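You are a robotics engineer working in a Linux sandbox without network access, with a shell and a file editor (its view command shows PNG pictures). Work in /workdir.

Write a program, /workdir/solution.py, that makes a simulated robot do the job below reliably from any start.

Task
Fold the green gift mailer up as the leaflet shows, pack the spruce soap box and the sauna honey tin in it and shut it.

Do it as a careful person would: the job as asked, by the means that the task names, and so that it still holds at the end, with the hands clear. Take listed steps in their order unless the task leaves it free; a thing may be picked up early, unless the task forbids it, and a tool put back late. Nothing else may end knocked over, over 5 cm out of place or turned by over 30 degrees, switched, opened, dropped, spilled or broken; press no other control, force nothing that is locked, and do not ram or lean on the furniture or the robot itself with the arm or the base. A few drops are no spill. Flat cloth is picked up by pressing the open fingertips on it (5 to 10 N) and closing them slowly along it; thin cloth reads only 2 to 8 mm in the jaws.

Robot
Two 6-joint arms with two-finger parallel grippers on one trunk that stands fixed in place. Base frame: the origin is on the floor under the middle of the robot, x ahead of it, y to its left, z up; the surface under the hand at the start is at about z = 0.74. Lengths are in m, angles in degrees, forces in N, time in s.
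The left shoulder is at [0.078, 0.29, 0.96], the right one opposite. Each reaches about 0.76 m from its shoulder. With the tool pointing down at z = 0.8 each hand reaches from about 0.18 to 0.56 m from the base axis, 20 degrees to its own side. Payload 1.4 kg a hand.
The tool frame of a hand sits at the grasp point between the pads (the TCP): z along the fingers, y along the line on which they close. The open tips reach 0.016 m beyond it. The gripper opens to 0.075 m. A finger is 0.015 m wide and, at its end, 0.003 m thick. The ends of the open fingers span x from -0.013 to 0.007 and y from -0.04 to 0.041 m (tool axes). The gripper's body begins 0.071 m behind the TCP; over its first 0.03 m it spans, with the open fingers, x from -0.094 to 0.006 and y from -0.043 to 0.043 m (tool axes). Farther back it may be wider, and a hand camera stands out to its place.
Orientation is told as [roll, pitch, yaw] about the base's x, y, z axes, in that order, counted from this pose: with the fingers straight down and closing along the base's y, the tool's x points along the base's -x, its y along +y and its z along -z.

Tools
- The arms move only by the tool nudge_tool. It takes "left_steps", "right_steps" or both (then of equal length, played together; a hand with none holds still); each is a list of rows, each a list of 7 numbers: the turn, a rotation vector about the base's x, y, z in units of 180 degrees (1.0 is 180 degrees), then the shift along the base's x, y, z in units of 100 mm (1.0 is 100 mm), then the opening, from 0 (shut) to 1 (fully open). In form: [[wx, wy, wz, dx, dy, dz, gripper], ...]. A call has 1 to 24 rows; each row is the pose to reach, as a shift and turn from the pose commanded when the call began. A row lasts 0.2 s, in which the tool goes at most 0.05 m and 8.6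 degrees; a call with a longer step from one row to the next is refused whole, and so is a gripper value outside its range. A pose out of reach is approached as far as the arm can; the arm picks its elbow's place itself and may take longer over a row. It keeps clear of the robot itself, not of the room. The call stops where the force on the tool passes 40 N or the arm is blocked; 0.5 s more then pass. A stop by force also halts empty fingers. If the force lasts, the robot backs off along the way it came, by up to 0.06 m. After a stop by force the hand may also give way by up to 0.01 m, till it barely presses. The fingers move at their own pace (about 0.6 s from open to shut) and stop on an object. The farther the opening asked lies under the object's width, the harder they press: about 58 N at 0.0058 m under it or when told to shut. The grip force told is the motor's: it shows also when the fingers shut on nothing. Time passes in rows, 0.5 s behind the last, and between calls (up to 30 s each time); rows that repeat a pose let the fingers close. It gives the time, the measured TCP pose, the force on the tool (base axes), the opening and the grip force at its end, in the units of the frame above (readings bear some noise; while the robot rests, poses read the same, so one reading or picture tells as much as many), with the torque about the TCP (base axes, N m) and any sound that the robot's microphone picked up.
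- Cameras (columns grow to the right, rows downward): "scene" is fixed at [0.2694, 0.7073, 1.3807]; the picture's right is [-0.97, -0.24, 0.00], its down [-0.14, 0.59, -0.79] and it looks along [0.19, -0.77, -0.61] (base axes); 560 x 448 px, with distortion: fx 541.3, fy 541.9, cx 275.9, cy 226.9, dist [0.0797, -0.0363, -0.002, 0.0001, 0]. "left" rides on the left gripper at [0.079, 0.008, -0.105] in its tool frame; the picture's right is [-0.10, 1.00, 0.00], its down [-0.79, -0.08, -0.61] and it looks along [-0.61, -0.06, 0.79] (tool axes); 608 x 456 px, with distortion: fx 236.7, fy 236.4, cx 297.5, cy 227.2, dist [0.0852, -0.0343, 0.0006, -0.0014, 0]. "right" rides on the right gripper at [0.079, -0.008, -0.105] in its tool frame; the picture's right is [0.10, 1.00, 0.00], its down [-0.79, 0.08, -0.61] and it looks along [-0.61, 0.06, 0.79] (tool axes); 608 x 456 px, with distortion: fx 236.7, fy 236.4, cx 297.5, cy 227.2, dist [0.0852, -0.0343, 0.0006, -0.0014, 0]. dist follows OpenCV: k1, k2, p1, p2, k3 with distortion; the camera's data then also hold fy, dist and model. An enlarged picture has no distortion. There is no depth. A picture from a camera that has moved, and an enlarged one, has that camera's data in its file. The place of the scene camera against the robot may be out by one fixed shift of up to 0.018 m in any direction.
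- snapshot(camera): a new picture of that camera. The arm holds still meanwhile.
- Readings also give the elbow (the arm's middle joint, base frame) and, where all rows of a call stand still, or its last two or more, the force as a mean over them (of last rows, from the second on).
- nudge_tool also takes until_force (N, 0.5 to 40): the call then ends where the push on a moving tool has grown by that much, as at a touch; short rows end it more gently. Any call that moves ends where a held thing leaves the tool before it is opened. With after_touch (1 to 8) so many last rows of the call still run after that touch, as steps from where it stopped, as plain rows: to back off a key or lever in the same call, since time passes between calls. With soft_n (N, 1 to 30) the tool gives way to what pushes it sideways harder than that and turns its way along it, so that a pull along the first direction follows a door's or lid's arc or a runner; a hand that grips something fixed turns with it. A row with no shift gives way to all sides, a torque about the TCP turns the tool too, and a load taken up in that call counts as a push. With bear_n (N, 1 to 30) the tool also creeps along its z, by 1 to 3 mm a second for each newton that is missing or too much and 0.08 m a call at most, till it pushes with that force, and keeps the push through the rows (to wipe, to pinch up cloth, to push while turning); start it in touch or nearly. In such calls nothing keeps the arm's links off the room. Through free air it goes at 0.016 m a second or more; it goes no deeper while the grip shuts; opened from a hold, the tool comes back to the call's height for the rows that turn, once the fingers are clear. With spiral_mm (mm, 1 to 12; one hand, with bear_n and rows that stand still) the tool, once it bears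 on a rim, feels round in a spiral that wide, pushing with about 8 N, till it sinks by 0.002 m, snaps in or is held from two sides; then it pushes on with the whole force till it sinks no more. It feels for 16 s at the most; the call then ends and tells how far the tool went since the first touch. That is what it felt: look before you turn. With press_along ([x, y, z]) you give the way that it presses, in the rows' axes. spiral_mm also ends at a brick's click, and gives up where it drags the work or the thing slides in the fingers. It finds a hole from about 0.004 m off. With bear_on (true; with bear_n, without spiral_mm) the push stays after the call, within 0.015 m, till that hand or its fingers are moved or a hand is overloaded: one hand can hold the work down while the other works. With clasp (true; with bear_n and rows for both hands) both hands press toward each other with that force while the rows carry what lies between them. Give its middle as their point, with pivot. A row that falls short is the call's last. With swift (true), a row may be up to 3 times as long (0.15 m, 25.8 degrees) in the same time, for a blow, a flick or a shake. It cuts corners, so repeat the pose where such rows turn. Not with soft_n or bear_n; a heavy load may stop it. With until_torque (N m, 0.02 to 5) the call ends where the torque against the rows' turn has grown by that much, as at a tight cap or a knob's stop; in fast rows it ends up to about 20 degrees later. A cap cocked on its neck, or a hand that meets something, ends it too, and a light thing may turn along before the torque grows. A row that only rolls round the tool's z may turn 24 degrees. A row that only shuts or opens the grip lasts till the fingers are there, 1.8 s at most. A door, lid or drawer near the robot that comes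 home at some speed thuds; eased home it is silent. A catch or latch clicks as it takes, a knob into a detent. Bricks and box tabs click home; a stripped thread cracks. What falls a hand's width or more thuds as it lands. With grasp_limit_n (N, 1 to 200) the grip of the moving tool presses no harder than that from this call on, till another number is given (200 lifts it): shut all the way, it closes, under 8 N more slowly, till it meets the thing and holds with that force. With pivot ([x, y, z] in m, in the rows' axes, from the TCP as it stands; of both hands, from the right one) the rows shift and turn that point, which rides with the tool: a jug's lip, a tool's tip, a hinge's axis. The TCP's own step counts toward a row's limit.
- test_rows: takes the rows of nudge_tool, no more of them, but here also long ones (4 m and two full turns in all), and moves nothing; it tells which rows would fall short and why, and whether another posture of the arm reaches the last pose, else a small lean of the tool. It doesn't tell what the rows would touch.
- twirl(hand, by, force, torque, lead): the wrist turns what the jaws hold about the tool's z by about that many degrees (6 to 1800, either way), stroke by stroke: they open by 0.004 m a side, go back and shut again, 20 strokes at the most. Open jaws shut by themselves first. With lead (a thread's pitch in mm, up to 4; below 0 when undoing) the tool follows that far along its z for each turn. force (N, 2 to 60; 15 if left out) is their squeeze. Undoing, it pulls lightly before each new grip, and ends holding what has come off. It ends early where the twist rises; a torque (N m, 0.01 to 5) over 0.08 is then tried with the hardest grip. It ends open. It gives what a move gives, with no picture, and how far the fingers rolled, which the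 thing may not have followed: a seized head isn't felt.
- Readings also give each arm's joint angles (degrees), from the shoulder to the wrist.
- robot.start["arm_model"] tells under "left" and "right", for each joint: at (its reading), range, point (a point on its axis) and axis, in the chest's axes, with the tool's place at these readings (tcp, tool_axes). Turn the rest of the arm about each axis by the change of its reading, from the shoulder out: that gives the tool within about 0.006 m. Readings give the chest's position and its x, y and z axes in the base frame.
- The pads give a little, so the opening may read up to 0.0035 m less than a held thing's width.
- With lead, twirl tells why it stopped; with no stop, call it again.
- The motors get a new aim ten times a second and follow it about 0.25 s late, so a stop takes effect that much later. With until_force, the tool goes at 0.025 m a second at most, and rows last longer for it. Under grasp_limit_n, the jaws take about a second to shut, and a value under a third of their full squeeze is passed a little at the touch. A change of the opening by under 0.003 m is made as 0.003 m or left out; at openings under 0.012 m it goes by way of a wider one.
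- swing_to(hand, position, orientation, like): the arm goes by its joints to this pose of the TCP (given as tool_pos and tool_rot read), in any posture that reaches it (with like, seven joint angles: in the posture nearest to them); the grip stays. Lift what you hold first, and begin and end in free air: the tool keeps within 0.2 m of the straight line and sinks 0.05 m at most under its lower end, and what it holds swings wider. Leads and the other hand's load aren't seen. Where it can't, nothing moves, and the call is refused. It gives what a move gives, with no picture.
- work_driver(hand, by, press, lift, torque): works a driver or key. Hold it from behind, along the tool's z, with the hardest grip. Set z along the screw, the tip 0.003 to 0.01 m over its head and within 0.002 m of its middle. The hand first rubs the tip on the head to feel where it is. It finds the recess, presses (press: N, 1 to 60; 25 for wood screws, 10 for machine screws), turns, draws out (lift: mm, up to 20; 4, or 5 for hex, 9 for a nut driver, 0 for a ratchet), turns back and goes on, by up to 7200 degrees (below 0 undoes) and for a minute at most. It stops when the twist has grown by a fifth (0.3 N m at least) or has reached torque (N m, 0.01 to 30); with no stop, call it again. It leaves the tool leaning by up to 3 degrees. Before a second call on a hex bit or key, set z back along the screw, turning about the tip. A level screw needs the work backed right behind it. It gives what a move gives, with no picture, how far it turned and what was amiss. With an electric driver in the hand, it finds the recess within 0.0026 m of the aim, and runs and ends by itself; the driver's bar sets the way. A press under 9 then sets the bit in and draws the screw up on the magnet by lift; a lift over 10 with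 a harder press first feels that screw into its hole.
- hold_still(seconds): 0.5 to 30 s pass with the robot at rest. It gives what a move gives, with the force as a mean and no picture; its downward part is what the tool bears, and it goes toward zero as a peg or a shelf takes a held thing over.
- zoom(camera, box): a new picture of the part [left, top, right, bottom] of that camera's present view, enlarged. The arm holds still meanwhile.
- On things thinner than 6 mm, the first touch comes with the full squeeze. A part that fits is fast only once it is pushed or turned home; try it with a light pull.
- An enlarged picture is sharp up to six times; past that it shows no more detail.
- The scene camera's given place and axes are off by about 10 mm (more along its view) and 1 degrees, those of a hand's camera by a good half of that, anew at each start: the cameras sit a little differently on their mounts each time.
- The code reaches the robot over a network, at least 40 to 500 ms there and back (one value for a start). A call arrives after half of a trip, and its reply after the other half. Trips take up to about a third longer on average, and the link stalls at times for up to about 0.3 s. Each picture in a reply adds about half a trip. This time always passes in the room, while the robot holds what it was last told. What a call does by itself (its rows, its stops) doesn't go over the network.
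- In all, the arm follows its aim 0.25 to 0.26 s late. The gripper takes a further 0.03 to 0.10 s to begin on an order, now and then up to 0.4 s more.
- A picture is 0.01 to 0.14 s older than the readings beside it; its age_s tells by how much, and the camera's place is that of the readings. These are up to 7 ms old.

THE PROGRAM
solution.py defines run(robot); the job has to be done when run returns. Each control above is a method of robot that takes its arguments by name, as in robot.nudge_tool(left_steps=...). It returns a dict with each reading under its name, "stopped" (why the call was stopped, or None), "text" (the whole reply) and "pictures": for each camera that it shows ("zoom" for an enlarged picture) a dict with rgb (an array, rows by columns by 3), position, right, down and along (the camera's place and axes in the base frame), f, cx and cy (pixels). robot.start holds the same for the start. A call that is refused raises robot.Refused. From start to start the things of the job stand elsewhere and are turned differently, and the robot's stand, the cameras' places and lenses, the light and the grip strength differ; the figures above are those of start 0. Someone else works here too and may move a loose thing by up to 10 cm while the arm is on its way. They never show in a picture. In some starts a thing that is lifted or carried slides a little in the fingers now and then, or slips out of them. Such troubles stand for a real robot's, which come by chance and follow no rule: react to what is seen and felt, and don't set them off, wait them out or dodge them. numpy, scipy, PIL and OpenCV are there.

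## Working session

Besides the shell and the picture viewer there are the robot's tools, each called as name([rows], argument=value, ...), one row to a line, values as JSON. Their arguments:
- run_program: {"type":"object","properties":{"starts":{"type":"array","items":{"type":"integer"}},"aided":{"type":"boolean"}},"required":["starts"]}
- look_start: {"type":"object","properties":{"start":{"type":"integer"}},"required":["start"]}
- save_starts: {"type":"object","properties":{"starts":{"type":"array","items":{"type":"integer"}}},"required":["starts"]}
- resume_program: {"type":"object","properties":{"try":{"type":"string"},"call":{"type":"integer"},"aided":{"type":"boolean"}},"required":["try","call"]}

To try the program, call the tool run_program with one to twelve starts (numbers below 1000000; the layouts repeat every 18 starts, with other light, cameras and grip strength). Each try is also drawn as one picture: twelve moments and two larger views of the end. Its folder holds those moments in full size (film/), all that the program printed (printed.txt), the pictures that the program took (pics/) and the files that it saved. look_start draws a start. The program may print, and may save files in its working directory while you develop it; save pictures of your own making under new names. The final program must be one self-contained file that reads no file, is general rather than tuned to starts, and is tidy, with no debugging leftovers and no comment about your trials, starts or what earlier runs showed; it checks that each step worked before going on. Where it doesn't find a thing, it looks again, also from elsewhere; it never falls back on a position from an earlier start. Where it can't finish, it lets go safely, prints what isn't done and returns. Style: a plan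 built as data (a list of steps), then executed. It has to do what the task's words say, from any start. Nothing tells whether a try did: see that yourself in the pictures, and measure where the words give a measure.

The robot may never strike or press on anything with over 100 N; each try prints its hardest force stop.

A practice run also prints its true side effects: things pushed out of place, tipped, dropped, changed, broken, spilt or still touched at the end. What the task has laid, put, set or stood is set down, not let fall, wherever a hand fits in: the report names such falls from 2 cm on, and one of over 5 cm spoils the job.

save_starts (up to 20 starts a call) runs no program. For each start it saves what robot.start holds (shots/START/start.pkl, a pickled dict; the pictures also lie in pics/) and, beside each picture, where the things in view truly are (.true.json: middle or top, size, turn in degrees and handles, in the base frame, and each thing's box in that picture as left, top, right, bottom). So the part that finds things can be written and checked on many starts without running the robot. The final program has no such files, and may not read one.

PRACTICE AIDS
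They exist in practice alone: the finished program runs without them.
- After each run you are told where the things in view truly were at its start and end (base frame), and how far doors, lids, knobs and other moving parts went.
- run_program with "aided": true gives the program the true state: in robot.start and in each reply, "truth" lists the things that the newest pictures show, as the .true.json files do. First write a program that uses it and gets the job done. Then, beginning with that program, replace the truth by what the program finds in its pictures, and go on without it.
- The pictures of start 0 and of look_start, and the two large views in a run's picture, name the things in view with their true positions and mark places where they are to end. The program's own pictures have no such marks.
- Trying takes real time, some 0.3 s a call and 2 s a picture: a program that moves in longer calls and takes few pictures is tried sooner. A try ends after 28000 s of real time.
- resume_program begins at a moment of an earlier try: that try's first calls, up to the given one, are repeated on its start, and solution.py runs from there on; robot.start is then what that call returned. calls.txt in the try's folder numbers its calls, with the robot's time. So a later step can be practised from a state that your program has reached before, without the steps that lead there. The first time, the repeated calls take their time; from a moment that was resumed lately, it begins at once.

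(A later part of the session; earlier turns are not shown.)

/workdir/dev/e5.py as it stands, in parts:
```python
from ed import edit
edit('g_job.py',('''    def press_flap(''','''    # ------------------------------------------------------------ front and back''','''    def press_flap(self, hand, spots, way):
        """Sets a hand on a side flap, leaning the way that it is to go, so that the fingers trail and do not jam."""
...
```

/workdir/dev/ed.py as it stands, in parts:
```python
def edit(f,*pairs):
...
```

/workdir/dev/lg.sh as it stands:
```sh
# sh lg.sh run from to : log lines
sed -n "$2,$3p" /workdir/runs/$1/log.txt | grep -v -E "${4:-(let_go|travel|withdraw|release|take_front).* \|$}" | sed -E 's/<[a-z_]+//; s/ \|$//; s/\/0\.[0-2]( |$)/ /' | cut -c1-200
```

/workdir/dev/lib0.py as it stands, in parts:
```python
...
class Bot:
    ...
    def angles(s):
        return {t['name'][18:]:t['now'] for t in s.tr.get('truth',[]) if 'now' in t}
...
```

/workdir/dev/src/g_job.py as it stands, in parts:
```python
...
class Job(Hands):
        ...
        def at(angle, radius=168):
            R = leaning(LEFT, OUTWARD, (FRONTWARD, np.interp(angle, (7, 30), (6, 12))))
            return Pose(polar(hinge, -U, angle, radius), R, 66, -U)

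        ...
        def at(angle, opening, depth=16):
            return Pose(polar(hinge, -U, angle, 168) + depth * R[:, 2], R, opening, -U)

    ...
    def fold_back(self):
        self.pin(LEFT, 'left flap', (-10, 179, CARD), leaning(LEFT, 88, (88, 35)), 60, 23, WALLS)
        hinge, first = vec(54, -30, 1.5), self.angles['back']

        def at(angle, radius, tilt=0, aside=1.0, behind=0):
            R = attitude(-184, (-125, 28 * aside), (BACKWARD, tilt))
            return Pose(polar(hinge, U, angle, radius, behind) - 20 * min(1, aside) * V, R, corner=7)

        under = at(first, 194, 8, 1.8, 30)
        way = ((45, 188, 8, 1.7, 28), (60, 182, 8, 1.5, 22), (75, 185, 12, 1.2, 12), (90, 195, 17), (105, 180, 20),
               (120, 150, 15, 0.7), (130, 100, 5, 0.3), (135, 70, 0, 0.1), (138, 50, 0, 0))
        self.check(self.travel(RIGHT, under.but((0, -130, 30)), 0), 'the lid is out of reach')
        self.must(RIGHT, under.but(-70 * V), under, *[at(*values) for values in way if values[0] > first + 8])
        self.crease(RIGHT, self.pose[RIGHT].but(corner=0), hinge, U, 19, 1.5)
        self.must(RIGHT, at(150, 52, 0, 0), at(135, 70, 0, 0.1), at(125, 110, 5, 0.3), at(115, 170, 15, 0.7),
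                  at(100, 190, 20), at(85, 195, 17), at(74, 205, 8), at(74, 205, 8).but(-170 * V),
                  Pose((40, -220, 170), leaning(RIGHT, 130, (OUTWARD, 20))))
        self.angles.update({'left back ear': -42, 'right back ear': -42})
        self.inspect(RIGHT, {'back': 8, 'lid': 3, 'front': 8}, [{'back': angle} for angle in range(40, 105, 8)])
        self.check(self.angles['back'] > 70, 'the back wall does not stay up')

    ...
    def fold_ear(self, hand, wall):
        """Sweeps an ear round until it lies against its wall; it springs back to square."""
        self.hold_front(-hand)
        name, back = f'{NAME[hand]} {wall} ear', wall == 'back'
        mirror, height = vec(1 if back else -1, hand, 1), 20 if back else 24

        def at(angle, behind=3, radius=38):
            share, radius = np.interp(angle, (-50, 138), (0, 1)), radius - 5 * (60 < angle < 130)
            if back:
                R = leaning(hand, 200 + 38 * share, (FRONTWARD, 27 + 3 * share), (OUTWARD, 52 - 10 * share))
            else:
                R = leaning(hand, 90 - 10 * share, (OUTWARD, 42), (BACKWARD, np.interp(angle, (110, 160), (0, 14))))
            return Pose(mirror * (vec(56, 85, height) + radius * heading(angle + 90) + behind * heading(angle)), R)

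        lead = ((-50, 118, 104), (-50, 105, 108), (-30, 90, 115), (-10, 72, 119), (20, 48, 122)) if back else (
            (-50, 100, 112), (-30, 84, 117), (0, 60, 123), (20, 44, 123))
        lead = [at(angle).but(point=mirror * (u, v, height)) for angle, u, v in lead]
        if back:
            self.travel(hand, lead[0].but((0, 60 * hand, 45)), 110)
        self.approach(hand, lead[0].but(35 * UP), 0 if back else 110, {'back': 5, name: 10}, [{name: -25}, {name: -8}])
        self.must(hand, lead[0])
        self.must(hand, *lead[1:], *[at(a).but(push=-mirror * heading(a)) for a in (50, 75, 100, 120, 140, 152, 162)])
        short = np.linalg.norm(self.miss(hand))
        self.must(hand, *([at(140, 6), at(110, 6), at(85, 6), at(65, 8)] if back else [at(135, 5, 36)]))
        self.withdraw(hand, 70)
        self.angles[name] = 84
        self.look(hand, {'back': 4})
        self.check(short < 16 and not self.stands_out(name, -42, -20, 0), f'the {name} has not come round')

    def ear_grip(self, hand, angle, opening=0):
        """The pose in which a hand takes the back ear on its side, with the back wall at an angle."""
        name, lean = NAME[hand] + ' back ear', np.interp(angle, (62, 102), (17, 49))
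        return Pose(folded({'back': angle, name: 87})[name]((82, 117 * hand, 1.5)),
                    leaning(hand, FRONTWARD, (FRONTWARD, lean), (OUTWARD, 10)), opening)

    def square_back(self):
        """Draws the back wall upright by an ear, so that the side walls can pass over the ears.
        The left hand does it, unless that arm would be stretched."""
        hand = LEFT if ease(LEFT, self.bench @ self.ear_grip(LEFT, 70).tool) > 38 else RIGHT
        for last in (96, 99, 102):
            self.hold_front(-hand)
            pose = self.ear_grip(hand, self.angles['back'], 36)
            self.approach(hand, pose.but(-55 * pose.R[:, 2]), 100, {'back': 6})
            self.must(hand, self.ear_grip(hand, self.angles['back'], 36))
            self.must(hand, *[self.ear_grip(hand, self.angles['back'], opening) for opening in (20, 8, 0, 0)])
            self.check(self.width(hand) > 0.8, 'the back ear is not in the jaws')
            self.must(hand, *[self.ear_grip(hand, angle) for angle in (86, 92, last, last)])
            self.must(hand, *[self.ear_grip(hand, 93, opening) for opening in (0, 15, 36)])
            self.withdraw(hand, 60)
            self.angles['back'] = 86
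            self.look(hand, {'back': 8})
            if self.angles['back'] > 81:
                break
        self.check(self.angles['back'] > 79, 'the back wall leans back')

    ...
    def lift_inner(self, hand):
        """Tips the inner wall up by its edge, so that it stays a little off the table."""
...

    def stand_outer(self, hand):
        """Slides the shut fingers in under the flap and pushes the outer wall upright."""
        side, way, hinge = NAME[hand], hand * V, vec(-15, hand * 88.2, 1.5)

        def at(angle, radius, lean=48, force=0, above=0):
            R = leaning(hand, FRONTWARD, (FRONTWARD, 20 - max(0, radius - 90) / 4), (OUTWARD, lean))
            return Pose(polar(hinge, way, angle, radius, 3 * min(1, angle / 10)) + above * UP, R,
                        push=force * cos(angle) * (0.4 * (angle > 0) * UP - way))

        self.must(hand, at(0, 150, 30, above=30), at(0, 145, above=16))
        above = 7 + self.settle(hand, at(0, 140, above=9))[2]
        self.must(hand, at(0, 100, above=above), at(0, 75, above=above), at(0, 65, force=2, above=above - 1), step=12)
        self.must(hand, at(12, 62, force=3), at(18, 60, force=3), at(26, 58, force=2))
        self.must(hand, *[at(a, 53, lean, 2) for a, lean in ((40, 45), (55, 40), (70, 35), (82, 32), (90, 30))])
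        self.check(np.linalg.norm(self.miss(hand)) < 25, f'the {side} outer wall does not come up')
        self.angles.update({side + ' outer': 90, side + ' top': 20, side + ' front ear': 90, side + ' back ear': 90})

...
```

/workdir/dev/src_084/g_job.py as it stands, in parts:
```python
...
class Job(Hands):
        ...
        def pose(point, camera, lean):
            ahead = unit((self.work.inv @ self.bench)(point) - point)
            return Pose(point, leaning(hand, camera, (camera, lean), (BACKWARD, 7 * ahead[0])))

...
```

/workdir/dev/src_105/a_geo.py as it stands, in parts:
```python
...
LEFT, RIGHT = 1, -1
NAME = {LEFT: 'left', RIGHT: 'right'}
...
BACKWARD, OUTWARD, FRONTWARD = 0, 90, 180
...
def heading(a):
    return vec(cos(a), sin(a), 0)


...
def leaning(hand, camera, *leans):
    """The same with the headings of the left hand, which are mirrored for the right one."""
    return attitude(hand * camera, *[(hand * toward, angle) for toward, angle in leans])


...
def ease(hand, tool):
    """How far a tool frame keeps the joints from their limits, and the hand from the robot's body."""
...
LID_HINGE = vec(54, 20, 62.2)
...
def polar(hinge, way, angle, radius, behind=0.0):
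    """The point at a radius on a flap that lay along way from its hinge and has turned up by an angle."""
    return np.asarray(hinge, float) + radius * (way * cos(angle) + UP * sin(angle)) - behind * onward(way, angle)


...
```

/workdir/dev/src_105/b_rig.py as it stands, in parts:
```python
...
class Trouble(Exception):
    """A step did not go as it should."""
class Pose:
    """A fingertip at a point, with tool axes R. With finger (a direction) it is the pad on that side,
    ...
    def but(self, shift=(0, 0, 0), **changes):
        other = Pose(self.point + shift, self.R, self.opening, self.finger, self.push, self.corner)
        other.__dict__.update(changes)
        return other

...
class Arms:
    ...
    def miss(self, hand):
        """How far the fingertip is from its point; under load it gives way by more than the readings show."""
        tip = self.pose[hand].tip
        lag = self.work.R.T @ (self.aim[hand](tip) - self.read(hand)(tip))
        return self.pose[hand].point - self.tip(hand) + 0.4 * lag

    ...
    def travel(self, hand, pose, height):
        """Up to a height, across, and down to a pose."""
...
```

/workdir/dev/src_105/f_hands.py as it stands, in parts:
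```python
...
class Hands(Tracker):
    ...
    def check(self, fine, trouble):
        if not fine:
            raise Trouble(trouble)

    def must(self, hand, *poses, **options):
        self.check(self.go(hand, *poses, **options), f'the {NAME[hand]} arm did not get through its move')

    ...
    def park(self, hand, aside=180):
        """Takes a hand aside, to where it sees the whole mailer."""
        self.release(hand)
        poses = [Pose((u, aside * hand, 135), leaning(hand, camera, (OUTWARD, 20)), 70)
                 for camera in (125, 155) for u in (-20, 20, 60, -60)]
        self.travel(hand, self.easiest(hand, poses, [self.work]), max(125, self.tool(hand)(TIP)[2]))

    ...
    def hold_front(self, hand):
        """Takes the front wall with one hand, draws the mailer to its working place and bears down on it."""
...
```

```bash
cd /workdir/dev; grep -n -A6 -E "^def (polar|onward|on_tuck)|^LID_HINGE" src/*.py | cut -d- -f3- | head -40; cat > e.py <<'E'
from ed import edit
edit('g_job.py',
("(120, 150, 15, 0.7), (130, 100, 5, 0.3), (135, 70, 0, 0.1), (138, 50, 0, 0))",
 "(120, 150, 15, 0.7), (128, 100, 7, 0.3), (129, 68, 6, 0.1), (130, 46, 5, 0), (138, 48, 0, 0))"),
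("""        short = np.linalg.norm(self.miss(hand))
""","""        short = np.linalg.norm(self.miss(hand))
        self.must(hand, self.pose[hand].but(push=-5 * mirror * heading(170)))
"""),
("""        The left hand does it, unless that arm would be stretched.\"\"\"
        hand = LEFT if ease(LEFT, self.bench @ self.ear_grip(LEFT, 70).tool) > 38 else RIGHT
        for last in (96, 99, 102):
            self.hold_front(-hand)
""","""        The left hand does it, unless that arm would be stretched or the left side is up already.\"\"\"
        if ease(LEFT, self.bench @ self.ear_grip(LEFT, 70).tool) > 38 and self.angles['left outer'] < 60:
            hand = LEFT
            self.hold_front(RIGHT)
        else:
            hand = RIGHT
            self.park(LEFT, 230)
        for last in (96, 99, 102):
"""),
("""        self.must(hand, *[at(a, 53, lean, 2) for a, lean in ((40, 45), (55, 40), (70, 35), (82, 32), (90, 30))])
        self.check(np.linalg.norm(self.miss(hand)) < 25, f'the {side} outer wall does not come up')
""","""        for stretch, allowed in ((((40, 45), (55, 40), (70, 35), (80, 32)), 15), (((90, 30),), 21)):
            self.must(hand, *[at(angle, 53, lean, 2) for angle, lean in stretch])
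            if np.linalg.norm(self.miss(hand)) > allowed:
                self.must(hand, at(55, 53, 40), at(30, 60), at(15, 120), at(15, 150, 30, above=30))
                self.tip_lid_back(hand)
                raise Trouble(f'the {side} outer wall does not come up')
"""),
("    def stand_outer(self, hand):","""    def tip_lid_back(self, hand):
        \"\"\"Bends the lid back a little, so that its wing is out of the way of a rising side flap.\"\"\"
        hinge, R = LID_HINGE * (1, 0, 1) + 50 * hand * V, leaning(hand, OUTWARD, (OUTWARD, 50), (FRONTWARD, 35))
        poses = [Pose(polar(hinge, U, angle, 80), R) for angle in (125, 100, 80, 58, 90, 125)]
        self.check(self.travel(hand, poses[0].but(120 * hand * V), 150), 'the lid is out of reach')
        self.must(hand, *poses, poses[0].but(120 * hand * V), step=20)

    def stand_outer(self, hand):"""),
("""        self.hold_front(-hand)
        self.lift_inner(hand)
""","""        self.hold_front(-hand)
        if self.angles['back'] < 81 and self.angles[NAME[-hand] + ' outer'] < 60:
            self.square_back()
            self.hold_front(-hand)
        self.lift_inner(hand)
"""))
E
python3 e.py; sh go.sh "LAST=15" "X.scene=lambda *a,**k:None" "X.shot=lambda *a,**k:None" "TRIES=3"
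```

```text
src/a_geo.py:168:LID_HINGE = vec(54, 20, 62.2)


def blank():
    """Panels of the flat blank: name -> (parent, point on the crease, way from the crease, outline).
    The base and the back wall have no parent: either may rise from the table at the crease between them."""
    def box(u0, u1, v):

src/a_geo.py:216:def polar(hinge, way, angle, radius, behind=0.0):
    """The point at a radius on a flap that lay along way from its hinge and has turned up by an angle."""
    return np.asarray(hinge, float) + radius * (way * cos(angle) + UP * sin(angle)) - behind * onward(way, angle)


src/a_geo.py:221:def onward(way, angle):
    """The direction in which that flap turns on."""
    return UP * cos(angle) - way * sin(angle)


src/a_geo.py:226:def on_tuck(lid, tuck, radius, behind=0.0):
    """The point at a radius on the tuck flap of the erected box, at these crease angles."""
    return polar(polar(LID_HINGE, U, 90 + lid, 104.3), U, 90 + lid + tuck, radius, behind)
```

```bash
cd /workdir/dev; for r in ../runs/10[24]_* ../runs/110_*; do grep -B1 "roll_over" $r/log.txt | grep stand_outer | awk '{printf "%s%s ", $3,$5}'; done; cat > e.py <<'E'
from ed import edit
edit('g_job.py',("        for stretch, allowed in ((((40","                self.must(hand, at(55, 53, 40)","""        for stretch in ([(40, 45), (55, 40), (70, 35), (80, 32)], [(90, 30)]):
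            self.must(hand, *[at(angle, 53, lean, 2) for angle, lean in stretch])
            if np.linalg.norm(self.miss(hand)) > 20:
"""))
E
python3 e.py; sh go.sh "LAST=15" "X.scene=lambda *a,**k:None" "X.shot=lambda *a,**k:None" "TRIES=3"
```

```text
le1,3,-2 re1,-2,-1 le3,3,1 re-2,-3,0 re0,-5,0 le0,3,-1 re-2,-2,1 le-1,2,-2 re0,-1,1 le0,2,-2 re-3,-2,1 le1,4,-3 re0,-1,-1 le0,3,-1 re0,-2,-2 le0,3,0 re-1,-2,1 le0,4,-1 re-2,-3,-2 le2,2,0 re-1,-3,0 le0,2,-1 re-2,-2,1 le2,2,0 re-2,-2,0 le2,2,-1 re1,-1,-1 le2,2,0 re-2,-1,1 le0,3,0 re-1,-1,0 le0,3,-2 re-2,-3,0 le0,3,-1 re-3,-3,1 le2,5,-1 re-3,-2,1 le0,3,-2 re0,-2,0 le1,2,1 re-2,-1,0 le0,2,0 re-2,-2,1 le2,3,1 le1,2,0 le2,2,1 le2,2,-1 
```

run_program(starts=[100,103,104,107], aided=true)

```text
start 100: the program ran to its end; ended at 340 s after 254 calls; force stops 0; side effects: gift box front is still touched; picture: runs/115_start100/film.png
truly, at the start (base frame, m): green gift mailer middle [0.305, -0.172, 0.741], turned -117.0 degrees; spruce soap box middle [0.327, 0.246, 0.753], turned -125.0 degrees; green gift mailer inside top [0.308, -0.174, 0.743], turned -117.0 degrees; sauna honey tin middle [0.4, 0.188, 0.753], turned -135.0 degrees; green gift mailer back wall middle [0.38, -0.21, 0.741], turned to -0.0 degrees (shut 90.0, open 0.0); green gift mailer left back ear middle [0.427, -0.112, 0.741], turned to 0.0 degrees (shut 90.0, open 0.0); water jug middle [0.385, 0.72, 0.912], turned -70.0 degrees; green gift mailer left outer wall middle [0.358, -0.065, 0.741], turned to -0.0 degrees (shut 90.0, open 0.0); green gift mailer lid middle [0.454, -0.247, 0.741], turned to -0.0 degrees (shut 90.0, open 0.0); green gift mailer front wall middle [0.229, -0.134, 0.741], turned to 0.0 degrees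 (shut 90.0, open 0.0); green gift mailer right back ear middle [0.33, -0.306, 0.741], turned to 0.0 degrees (shut 90.0, open 0.0); green gift mailer left wall top middle [0.373, -0.035, 0.741], turned to 0.0 degrees (shut 90.0, open 0.0); green gift mailer left lid wing middle [0.499, -0.158, 0.741], turned to 0.0 degrees (shut 90.0, open 0.0); green gift mailer right outer wall middle [0.251, -0.278, 0.741], turned to -0.0 degrees (shut 90.0, open 0.0); green gift mailer left front ear middle [0.279, -0.037, 0.741], turned to -0.0 degrees (shut 90.0, open 0.0); green gift mailer right lid wing middle [0.41, -0.336, 0.741], turned to 0.0 degrees (shut 90.0, open 0.0)
truly, at the end (base frame, m): green gift mailer middle [0.401, -0.109, 0.742], turned -102.0 degrees; spruce soap box middle [0.327, 0.246, 0.753], turned -125.0 degrees; sauna honey tin middle [0.4, 0.188, 0.753], turned -135.0 degrees; green gift mailer front wall middle [0.348, -0.098, 0.772], turned to 90.1 degrees (shut 90.0, open 0.0); green gift mailer right wall top middle [0.383, -0.193, 0.803], turned to 86.1 degrees (shut 90.0, open 0.0); green gift mailer left inner wall middle [0.419, -0.03, 0.773], turned to 91.5 degrees (shut 90.0, open 0.0); green gift mailer left wall top middle [0.419, -0.026, 0.803], turned to 87.8 degrees (shut 90.0, open 0.0); green gift mailer left outer wall middle [0.42, -0.023, 0.772], turned to 89.5 degrees (shut 90.0, open 0.0); green gift mailer right front ear middle [0.353, -0.186, 0.771], turned to 89.5 degrees (shut 90.0, open 0.0); green gift mailer right inner wall middle [0.384, -0.189, 0.773], turned to 94.0 degrees (shut 90.0, open 0.0); green gift mailer right outer wall middle [0.382, -0.196, 0.772], turned to 89.6 degrees (shut 90.0, open 0.0); green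 gift mailer right lid wing middle [0.434, -0.218, 0.855], turned to 0.1 degrees (shut 90.0, open 0.0); green gift mailer right back ear middle [0.413, -0.199, 0.771], turned to 89.5 degrees (shut 90.0, open 0.0); green gift mailer back wall middle [0.454, -0.121, 0.772], turned to 89.4 degrees (shut 90.0, open 0.0); green gift mailer lid middle [0.455, -0.121, 0.855], turned to 0.1 degrees (shut 90.0, open 0.0); green gift mailer left lid wing middle [0.476, -0.024, 0.855], turned to -0.3 degrees (shut 90.0, open 0.0)
truly, parts that move: green gift mailer back wall turns from 90 (shut) to 0 (open) degrees: -0 at the start, -0 to 158 on the way, 89.4 at the end; green gift mailer left back ear turns from 90 (shut) to 0 (open) degrees: 0 at the start, -55.5 to 167.4 on the way, 89.5 at the end; green gift mailer left outer wall turns from 90 (shut) to 0 (open) degrees: -0 at the start, -0.1 to 90.5 on the way, 89.5 at the end; green gift mailer lid turns from 90 (shut) to 0 (open) degrees: -0 at the start, -0 to 2.8 on the way, 0.1 at the end; green gift mailer front wall turns from 90 (shut) to 0 (open) degrees: 0 at the start, 0 to 153.1 on the way, 90.1 at the end; green gift mailer right back ear turns from 90 (shut) to 0 (open) degrees: 0 at the start, -55.5 to 172 on the way, 89.5 at the end; green gift mailer left wall top turns from 90 (shut) to 0 (open) degrees: 0 at the start, -0.3 to 98.2 on the way, 87.8 at the end; green gift mailer left lid wing turns from 90 (shut) to 0 (open) degrees: 0 at the start, -0.4 to 1.3 on the way, -0.3 at the end

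start 103: the program ran to its end; ended at 313 s after 253 calls; force stops 0; side effects: gift box front is still touched; picture: runs/115_start103/film.png
truly, at the start (base frame, m): green gift mailer middle [0.351, -0.133, 0.741], turned -106.0 degrees; spruce soap box middle [0.27, 0.183, 0.753], turned -91.0 degrees; green gift mailer inside top [0.355, -0.134, 0.743], turned -106.0 degrees; sauna honey tin middle [0.363, 0.175, 0.753], turned -101.0 degrees; green gift mailer front wall middle [0.27, -0.11, 0.741], turned to 0.0 degrees (shut 90.0, open 0.0); small order tray middle [0.315, 0.179, 0.745], turned -95.0 degrees; green gift mailer right front ear middle [0.241, -0.215, 0.741], turned to -0.0 degrees (shut 90.0, open 0.0); green gift mailer right outer wall middle [0.318, -0.247, 0.741], turned to -0.0 degrees (shut 90.0, open 0.0); green gift mailer right wall top middle [0.309, -0.28, 0.741], turned to 0.0 degrees (shut 90.0, open 0.0); green gift mailer back wall middle [0.432, -0.156, 0.741], turned to -0.0 degrees (shut 90.0, open 0.0); green gift mailer left inner wall middle [0.401, 0.046, 0.741], turned to 0.0 degrees (shut 90.0, open 0.0); green gift mailer left front ear middle [0.3, -0.006, 0.741], turned to -0.0 degrees (shut 90.0, open 0.0); green gift mailer right back ear middle [0.401, -0.26, 0.741], turned to 0.0 degrees (shut 90.0, open 0.0); green gift mailer left outer wall middle [0.383, -0.018, 0.741], turned to -0.0 degrees (shut 90.0, open 0.0); green gift mailer left wall top middle [0.392, 0.014, 0.741], turned to 0.0 degrees (shut 90.0, open 0.0); green gift mailer right inner wall middle [0.3, -0.312, 0.741], turned to 0.0 degrees (shut 90.0, open 0.0)
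truly, at the end (base frame, m): green gift mailer middle [0.394, -0.101, 0.742], turned -99.0 degrees; spruce soap box middle [0.27, 0.183, 0.753], turned -91.0 degrees; green gift mailer front wall middle [0.341, -0.093, 0.772], turned to 90.6 degrees (shut 90.0, open 0.0); green gift mailer right wall top middle [0.38, -0.185, 0.802], turned to 90.8 degrees (shut 90.0, open 0.0); green gift mailer left inner wall middle [0.407, -0.021, 0.772], turned to 86.8 degrees (shut 90.0, open 0.0); green gift mailer left wall top middle [0.408, -0.017, 0.802], turned to 92.5 degrees (shut 90.0, open 0.0); green gift mailer left outer wall middle [0.408, -0.014, 0.772], turned to 89.6 degrees (shut 90.0, open 0.0); green gift mailer right front ear middle [0.351, -0.18, 0.77], turned to 89.5 degrees (shut 90.0, open 0.0); green gift mailer right inner wall middle [0.381, -0.182, 0.772], turned to 88.6 degrees (shut 90.0, open 0.0); green gift mailer right outer wall middle [0.38, -0.189, 0.772], turned to 89.5 degrees (shut 90.0, open 0.0); green gift mailer right lid wing middle [0.432, -0.208, 0.855], turned to 0.4 degrees (shut 90.0, open 0.0); green gift mailer right back ear middle [0.41, -0.19, 0.771], turned to 89.5 degrees (shut 90.0, open 0.0); green gift mailer back wall middle [0.448, -0.11, 0.772], turned to 89.4 degrees (shut 90.0, open 0.0); green gift mailer lid middle [0.448, -0.11, 0.855], turned to 0.1 degrees (shut 90.0, open 0.0); green gift mailer left lid wing middle [0.465, -0.012, 0.855], turned to -1.3 degrees (shut 90.0, open 0.0); green gift mailer tuck flap middle [0.449, -0.11, 0.934], turned to 0.0 degrees (shut 90.0, open 0.0)
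truly, parts that move: green gift mailer front wall turns from 90 (shut) to 0 (open) degrees: 0 at the start, 0 to 157.8 on the way, 90.6 at the end; green gift mailer right front ear turns from 90 (shut) to 0 (open) degrees: -0 at the start, -50.9 to 171.7 on the way, 89.5 at the end; green gift mailer right outer wall turns from 90 (shut) to 0 (open) degrees: -0 at the start, -0 to 90.4 on the way, 89.5 at the end; green gift mailer right wall top turns from 90 (shut) to 0 (open) degrees: 0 at the start, -0.3 to 99.4 on the way, 90.8 at the end; green gift mailer back wall turns from 90 (shut) to 0 (open) degrees: -0 at the start, -0 to 161.8 on the way, 89.4 at the end; green gift mailer left inner wall turns from 90 (shut) to 0 (open) degrees: 0 at the start, 0 to 110.5 on the way, 86.8 at the end; green gift mailer left front ear turns from 90 (shut) to 0 (open) degrees: -0 at the start, -50.9 to 172 on the way, 89.5 at the end; green gift mailer right back ear turns from 90 (shut) to 0 (open) degrees: 0 at the start, -68 to 172 on the way, 89.5 at the end

start 104: the program ran to its end; ended at 358 s after 289 calls; force stops 0; side effects: gift box front is still touched; picture: runs/115_start104/film.png
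truly, at the start (base frame, m): green gift mailer middle [0.301, -0.071, 0.741], turned -77.0 degrees; spruce soap box middle [0.384, 0.279, 0.753], turned -129.0 degrees; green gift mailer inside top [0.305, -0.07, 0.743], turned -77.0 degrees; sauna honey tin middle [0.452, 0.215, 0.753], turned -139.0 degrees; small order tray middle [0.417, 0.248, 0.745], turned -133.0 degrees; green gift mailer front wall middle [0.219, -0.09, 0.741], turned to -0.0 degrees (shut 90.0, open 0.0); green gift mailer left inner wall middle [0.26, 0.11, 0.741], turned to 0.0 degrees (shut 90.0, open 0.0); green gift mailer left front ear middle [0.196, 0.016, 0.741], turned to -0.0 degrees (shut 90.0, open 0.0); green gift mailer left wall top middle [0.267, 0.078, 0.741], turned to 0.0 degrees (shut 90.0, open 0.0); green gift mailer left outer wall middle [0.275, 0.045, 0.741], turned to -0.0 degrees (shut 90.0, open 0.0); green gift mailer back wall middle [0.383, -0.053, 0.741], turned to -0.0 degrees (shut 90.0, open 0.0); green gift mailer left back ear middle [0.358, 0.053, 0.741], turned to 0.0 degrees (shut 90.0, open 0.0); green gift mailer right front ear middle [0.244, -0.196, 0.741], turned to -0.0 degrees (shut 90.0, open 0.0); green gift mailer right outer wall middle [0.327, -0.187, 0.741], turned to -0.0 degrees (shut 90.0, open 0.0); green gift mailer left lid wing middle [0.442, 0.063, 0.741], turned to 0.0 degrees (shut 90.0, open 0.0); green gift mailer right back ear middle [0.406, -0.159, 0.741], turned to 0.0 degrees (shut 90.0, open 0.0)
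truly, at the end (base frame, m): green gift mailer middle [0.398, -0.11, 0.742], turned -101.0 degrees; spruce soap box middle [0.384, 0.279, 0.753], turned -129.0 degrees; sauna honey tin middle [0.452, 0.215, 0.753], turned -139.0 degrees; green gift mailer front wall middle [0.345, -0.1, 0.772], turned to 91.1 degrees (shut 90.0, open 0.0); green gift mailer right wall top middle [0.382, -0.194, 0.802], turned to 92.8 degrees (shut 90.0, open 0.0); green gift mailer left inner wall middle [0.413, -0.03, 0.772], turned to 88.8 degrees (shut 90.0, open 0.0); green gift mailer left wall top middle [0.414, -0.026, 0.802], turned to 90.5 degrees (shut 90.0, open 0.0); green gift mailer left outer wall middle [0.415, -0.023, 0.772], turned to 89.5 degrees (shut 90.0, open 0.0); green gift mailer right front ear middle [0.353, -0.188, 0.77], turned to 89.5 degrees (shut 90.0, open 0.0); green gift mailer right inner wall middle [0.382, -0.19, 0.772], turned to 86.5 degrees (shut 90.0, open 0.0); green gift mailer right outer wall middle [0.381, -0.197, 0.772], turned to 89.6 degrees (shut 90.0, open 0.0); green gift mailer right lid wing middle [0.433, -0.218, 0.855], turned to 0.4 degrees (shut 90.0, open 0.0); green gift mailer right back ear middle [0.412, -0.199, 0.771], turned to 89.5 degrees (shut 90.0, open 0.0); green gift mailer back wall middle [0.451, -0.12, 0.772], turned to 89.5 degrees (shut 90.0, open 0.0); green gift mailer lid middle [0.452, -0.12, 0.855], turned to 0.1 degrees (shut 90.0, open 0.0); green gift mailer left lid wing middle [0.471, -0.023, 0.855], turned to -0.9 degrees (shut 90.0, open 0.0)
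truly, parts that move: green gift mailer front wall turns from 90 (shut) to 0 (open) degrees: -0 at the start, -0 to 158.3 on the way, 91.1 at the end; green gift mailer left inner wall turns from 90 (shut) to 0 (open) degrees: 0 at the start, 0 to 111.8 on the way, 88.8 at the end; green gift mailer left front ear turns from 90 (shut) to 0 (open) degrees: -0 at the start, -53.3 to 172 on the way, 89.5 at the end; green gift mailer left wall top turns from 90 (shut) to 0 (open) degrees: 0 at the start, -0.3 to 95.2 on the way, 90.5 at the end; green gift mailer left outer wall turns from 90 (shut) to 0 (open) degrees: -0 at the start, -0.1 to 90.9 on the way, 89.5 at the end; green gift mailer back wall turns from 90 (shut) to 0 (open) degrees: -0 at the start, -0 to 157.7 on the way, 89.5 at the end; green gift mailer left back ear turns from 90 (shut) to 0 (open) degrees: 0 at the start, -53.4 to 172 on the way, 89.5 at the end; green gift mailer right front ear turns from 90 (shut) to 0 (open) degrees: -0 at the start, -53.3 to 171.2 on the way, 89.5 at the end

start 107: the program ran to its end; ended at 378 s after 258 calls; force stops 0; side effects: gift box front is still touched; picture: runs/115_start107/film.png
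truly, at the start (base frame, m): green gift mailer middle [0.384, -0.171, 0.741], turned -88.0 degrees; spruce soap box middle [0.391, 0.143, 0.753], turned -112.0 degrees; green gift mailer inside top [0.388, -0.171, 0.743], turned -88.0 degrees; sauna honey tin middle [0.474, 0.103, 0.753], turned -122.0 degrees; green gift mailer front wall middle [0.3, -0.174, 0.741], turned to 0.0 degrees (shut 90.0, open 0.0); green gift mailer right front ear middle [0.304, -0.283, 0.741], turned to -0.0 degrees (shut 90.0, open 0.0); small order tray middle [0.431, 0.124, 0.745], turned -116.0 degrees; green gift mailer left inner wall middle [0.377, 0.015, 0.741], turned to 0.0 degrees (shut 90.0, open 0.0); green gift mailer right outer wall middle [0.388, -0.29, 0.741], turned to -0.0 degrees (shut 90.0, open 0.0); green gift mailer back wall middle [0.468, -0.168, 0.741], turned to -0.0 degrees (shut 90.0, open 0.0); green gift mailer left front ear middle [0.297, -0.065, 0.741], turned to -0.0 degrees (shut 90.0, open 0.0); green gift mailer left outer wall middle [0.379, -0.052, 0.741], turned to -0.0 degrees (shut 90.0, open 0.0); green gift mailer left wall top middle [0.378, -0.018, 0.741], turned to 0.0 degrees (shut 90.0, open 0.0); green gift mailer right wall top middle [0.389, -0.324, 0.741], turned to 0.0 degrees (shut 90.0, open 0.0); green gift mailer right back ear middle [0.471, -0.277, 0.741], turned to 0.0 degrees (shut 90.0, open 0.0); green gift mailer left back ear middle [0.463, -0.06, 0.741], turned to 0.0 degrees (shut 90.0, open 0.0)
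truly, at the end (base frame, m): green gift mailer middle [0.404, -0.103, 0.742], turned -100.0 degrees; green gift mailer inside top [0.408, -0.103, 0.743], turned -100.0 degrees; sauna honey tin middle [0.474, 0.103, 0.753], turned -122.0 degrees; green gift mailer front wall middle [0.351, -0.093, 0.772], turned to 90.0 degrees (shut 90.0, open 0.0); green gift mailer right wall top middle [0.389, -0.186, 0.803], turned to 88.7 degrees (shut 90.0, open 0.0); green gift mailer right front ear middle [0.359, -0.181, 0.771], turned to 89.5 degrees (shut 90.0, open 0.0); green gift mailer left inner wall middle [0.418, -0.022, 0.773], turned to 96.4 degrees (shut 90.0, open 0.0); green gift mailer left wall top middle [0.419, -0.019, 0.803], turned to 82.8 degrees (shut 90.0, open 0.0); green gift mailer left outer wall middle [0.419, -0.015, 0.772], turned to 89.6 degrees (shut 90.0, open 0.0); green gift mailer right outer wall middle [0.388, -0.19, 0.772], turned to 89.6 degrees (shut 90.0, open 0.0); green gift mailer right back ear middle [0.419, -0.192, 0.771], turned to 89.5 degrees (shut 90.0, open 0.0); green gift mailer right lid wing middle [0.442, -0.21, 0.855], turned to -1.3 degrees (shut 90.0, open 0.0); green gift mailer left back ear middle [0.449, -0.024, 0.771], turned to 89.5 degrees (shut 90.0, open 0.0); green gift mailer back wall middle [0.457, -0.112, 0.772], turned to 89.4 degrees (shut 90.0, open 0.0); green gift mailer lid middle [0.459, -0.112, 0.855], turned to -0.8 degrees (shut 90.0, open 0.0); green gift mailer left lid wing middle [0.476, -0.015, 0.855], turned to -0.1 degrees (shut 90.0, open 0.0)
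truly, parts that move: green gift mailer front wall turns from 90 (shut) to 0 (open) degrees: 0 at the start, 0 to 152.7 on the way, 90 at the end; green gift mailer right front ear turns from 90 (shut) to 0 (open) degrees: -0 at the start, -36.3 to 171.5 on the way, 89.5 at the end; green gift mailer left inner wall turns from 90 (shut) to 0 (open) degrees: 0 at the start, 0 to 111.7 on the way, 96.4 at the end; green gift mailer right outer wall turns from 90 (shut) to 0 (open) degrees: -0 at the start, -0 to 90.7 on the way, 89.6 at the end; green gift mailer back wall turns from 90 (shut) to 0 (open) degrees: -0 at the start, -0 to 160 on the way, 89.4 at the end; green gift mailer left front ear turns from 90 (shut) to 0 (open) degrees: -0 at the start, -36.3 to 172 on the way, 89.5 at the end; green gift mailer left outer wall turns from 90 (shut) to 0 (open) degrees: -0 at the start, -0 to 90.5 on the way, 89.6 at the end; green gift mailer left wall top turns from 90 (shut) to 0 (open) degrees: 0 at the start, -0.2 to 94.7 on the way, 82.8 at the end
```

```bash
cd /workdir/dev; cat > chk.sh <<'E'
for r in ../runs/$1_*; do echo $(basename $r) $(for k in 4 8 10 11 13; do grep "ckpt $k " $r/log.txt | grep -o -E ' (L|B)=[-0-9]*' | tr -d '\n'; echo ' |'; done) $(grep "ckpt 11" $r/log.txt | grep -o -E ' [lr][bf]e=[-0-9]*')  then $(sed -n '/ckpt 11/,/ckpt 13/p' $r/log.txt | grep -v ckpt | grep -E 'stand_outer|roll_over' | grep -o -E ' (B|lw)=[-0-9]*' | tr '\n' ' '); grep -E "Trouble|FAILED" $r/log.txt; done
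E
sh chk.sh 115; for s in 103 104 107; do grep -m1 -B1 "crease<fold_back" ../runs/115_start$s/log.txt | cut -c1-140; done; r=115_start107;  a=$(grep -n "ckpt 10" ../runs/$r/log.txt | cut -d: -f1); b=$(grep -n "ckpt 11" ../runs/$r/log.txt | cut -d: -f1); sh lg.sh $r $a $b
```

```text
115_start100 B=87 L=0 | B=76 L=0 | B=65 L=0 | B=88 L=0 | B=88 L=0 | lbe=85 lfe=91 rbe=92 rfe=90 then B=86
115_start103 B=162 | B=76 | B=64 | B=89 | B=87 | lbe=86 lfe=92 rbe=90 rfe=92 then
115_start104 B=86 L=2 | B=78 L=2 | B=63 L=2 | B=87 L=2 | B=88 L=2 | lbe=88 lfe=92 rbe=89 rfe=93 then
115_start107 B=89 L=2 | B=76 L=2 | B=66 L=0 | B=85 L=-1 | B=88 L=-1 | lbe=86 lfe=92 rbe=72 rfe=92 then
63 fold_back r 10,-24,42 e-8,6,9 F2,2,15 g0/43.7 | B=139 lbe=-4 rbe=-4
64 crease<fold_back r 8,-26,34 e-2,4,5 F7,-3,26 g0/43.4 | B=146 lbe=-18 rbe=-18
98 fold_back r 12,-24,41 e-7,6,7 F3,2,16 g0/42.6 | B=140 lbe=-5 rbe=-4
99 crease<fold_back r 9,-25,33 e-1,5,4 F7,-3,24 g0/43.5 | B=147 lbe=-20 rbe=-20
64 fold_back r 11,-28,42 e-8,2,8 F2,0,14 g0/40.9 | B=139 lbe=-4 rbe=-4
65 crease<fold_back r 8,-29,34 e-2,1,5 F7,-2,24 g0/41.0 | B=147 lbe=-20 rbe=-20
== ckpt 10 call 139 t=209.9 turn the left front ear in | B=66 F=89 lbe=86 lfe=92 lo=-0 L=0 rbe=92 rfe=92 ro=0 414,-201,1,-14,0
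141 release r -69,-38,29 e-9,0,0 F1,0,-1 g40 | F=86
144  look r 0.83 d2,-2,1 W405,-195,-13 B=63/66
145 square_back r 34,-87,39 e-4,0,-2 F-3,-1,0 g37 
146 square_back r 39,-87,39 e2,0,-2 F-2,-1,2 g2/55.0 | B=69 L=-3 rbe=67 rw=-3 M(454,-191,5,-36,5)
147 square_back r 21,-86,28 e1,0,2 F-1,-1,5 g2/55.1 | B=88 ro=10 M(452,-192,16,-37,10)
148 square_back r 21,-86,28 e1,1,0 F1,1,-3 g36 | B=85 L=-1 rbe=72 ro=1 M(452,-197,0,-36,0)
150  look r 0.81 d7,-24,-1 W443,-191,-35 B=81/85
== ckpt 11 call 150 t=228.5 set the back wall square | B=85 F=86 lbe=86 lfe=92 lo=-0 L=-1 rbe=72 rfe=92 ro=1 rw=-3 452,-197,0,-36,0
```

```bash
cd /workdir/dev; wc -l src/*; cat src/h_plan.py; grep -n "def " src/g_job.py
```

```text
  228 src/a_geo.py
  160 src/b_rig.py
  145 src/c_see.py
  164 src/d_track.py
  101 src/e_things.py
  169 src/f_hands.py
  673 src/g_job.py
   52 src/h_plan.py
 1692 total


# ---------------------------------------------------------------- the plan
PLAN = [
    ('find the mailer and the tray', Job.survey),
    ('choose a place for folding the walls', Job.choose_bench, (376, -105, -22)),
    ('slide the blank there', Job.slide_blank),
    ('raise the front wall', Job.raise_front),
    ('fold the back wall up', Job.fold_back),
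    ('fold the front wall up', Job.fold_front),
    ('choose a place for folding the ears', Job.choose_bench, (405, -105, -13)),
    ('turn the right back ear in', Job.fold_ear, RIGHT, 'back'),
    ('turn the right front ear in', Job.fold_ear, RIGHT, 'front'),
    ('turn the left back ear in', Job.fold_ear, LEFT, 'back'),
    ('turn the left front ear in', Job.fold_ear, LEFT, 'front'),
    ('set the back wall square', Job.square_back),
    ('choose a place for rolling the left side', Job.choose_bench, (400, -105, -13), (-42, 246, 0), (-12, 246, 0)),
    ('roll the left side over its ears', Job.roll_side, LEFT),
    ('choose a place for packing', Job.choose_bench, (396, -95, -9)),
    ('roll the right side over its ears', Job.roll_side, RIGHT),
    ('pack the spruce soap box', Job.pack, SOAP, 12, -35),
    ('pack the sauna honey tin', Job.pack, TIN, -2, 31),
    ('choose a place for shutting the lid', Job.choose_bench, (386, -70, -8)),
    ('fold the right wing of the lid', Job.fold_wing, RIGHT),
    ('fold the left wing of the lid', Job.fold_wing, LEFT),
    ('fold the tuck flap', Job.bend_tuck),
    ('shut the lid', Job.shut),
]
TRIES = 6


def attempt(job, what, step, *arguments):
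    """Does one step of the plan, again after a trouble; tells whether it worked."""
    for _ in range(TRIES):
        try:
            step(job, *arguments)
            return True
        except (Trouble, job.robot.Refused) as trouble:
            print(f'Trouble in the step "{what}": {trouble}.')
            job.let_go()
    return False


def run(robot):
    job = Job(robot)
    for number, step in enumerate(PLAN):
        if not attempt(job, *step):
            for hand in NAME:
                job.park(hand, 230)
            print('Not done: ' + '; '.join(what for what, *_ in PLAN[number:]) + '.')
            return
    print('The mailer is folded, packed and shut.')
12:    def __init__(self, robot):
17:    def survey(self):
34:    def gap(self, place, fingers=()):
42:    def choose_bench(self, best, *fingers):
44:        def cost(shift):
49:    def press_flap(self, hand, spots, way):
58:    def next_stretch(self):
73:    def drag(self):
93:    def slide_blank(self):
104:    def lift_edge(self, hand, at, way, angles, *after):
121:    def tip_up(self, hinge):
126:        def at(angle, radius=168):
140:    def raise_front(self):
149:        def at(angle, opening, depth=16):
174:    def crease(self, hand, pose, hinge, way, height, outward):
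185:    def fold_back(self):
189:        def at(angle, radius, tilt=0, aside=1.0, behind=0):
206:    def fold_front(self):
210:        def at(angle, radius, behind=2, push=None):
226:    def fold_ear(self, hand, wall):
232:        def at(angle, behind=3, radius=38):
256:    def ear_grip(self, hand, angle, opening=0):
262:    def square_back(self):
287:    def lift_inner(self, hand):
299:            def at(angle):
309:    def tip_lid_back(self, hand):
316:    def stand_outer(self, hand):
320:        def at(angle, radius, lean=48, force=0, above=0):
337:    def roll_over(self, hand):
341:        def at(inward, height, opening, lean=28, inward_push=0, down_push=0, u=-28, frontward=20):
370:    def seat_tabs(self, hand):
373:        def at(opening, height=30, push=0):
392:    def flatten_top(self, hand, aside):
400:    def roll_side(self, hand):
416:    def facing(self, thing, place):
422:    def look_for(self, thing, near=None):
428:    def look_down(self, thing, place):
439:    def locate(self, thing):
453:    def stays(self, thing, place):
458:    def packed(self, thing):
472:    def room(self, pose):
481:    def grasp(self, thing, place):
489:    def draw_clear(self, pose, top):
499:    def pick(self, thing):
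518:    def pack(self, thing, u, v):
528:        def carry(*poses, **options):
548:    def fold_wing(self, hand):
553:        def at(angle, radius=37, behind=3, force=0):
574:    def hold_left_wall(self):
582:    def bend_tuck(self):
586:        def at(lid, tuck, opening=0):
604:    def view_lid(self):
610:    def open_lid(self):
622:    def lid_finger(self, point, lean, opening, push=None):
625:    def lead_tuck(self):
628:        def at(lid, tuck, behind=2):
646:    def press_lid(self):
652:    def shut(self):
```

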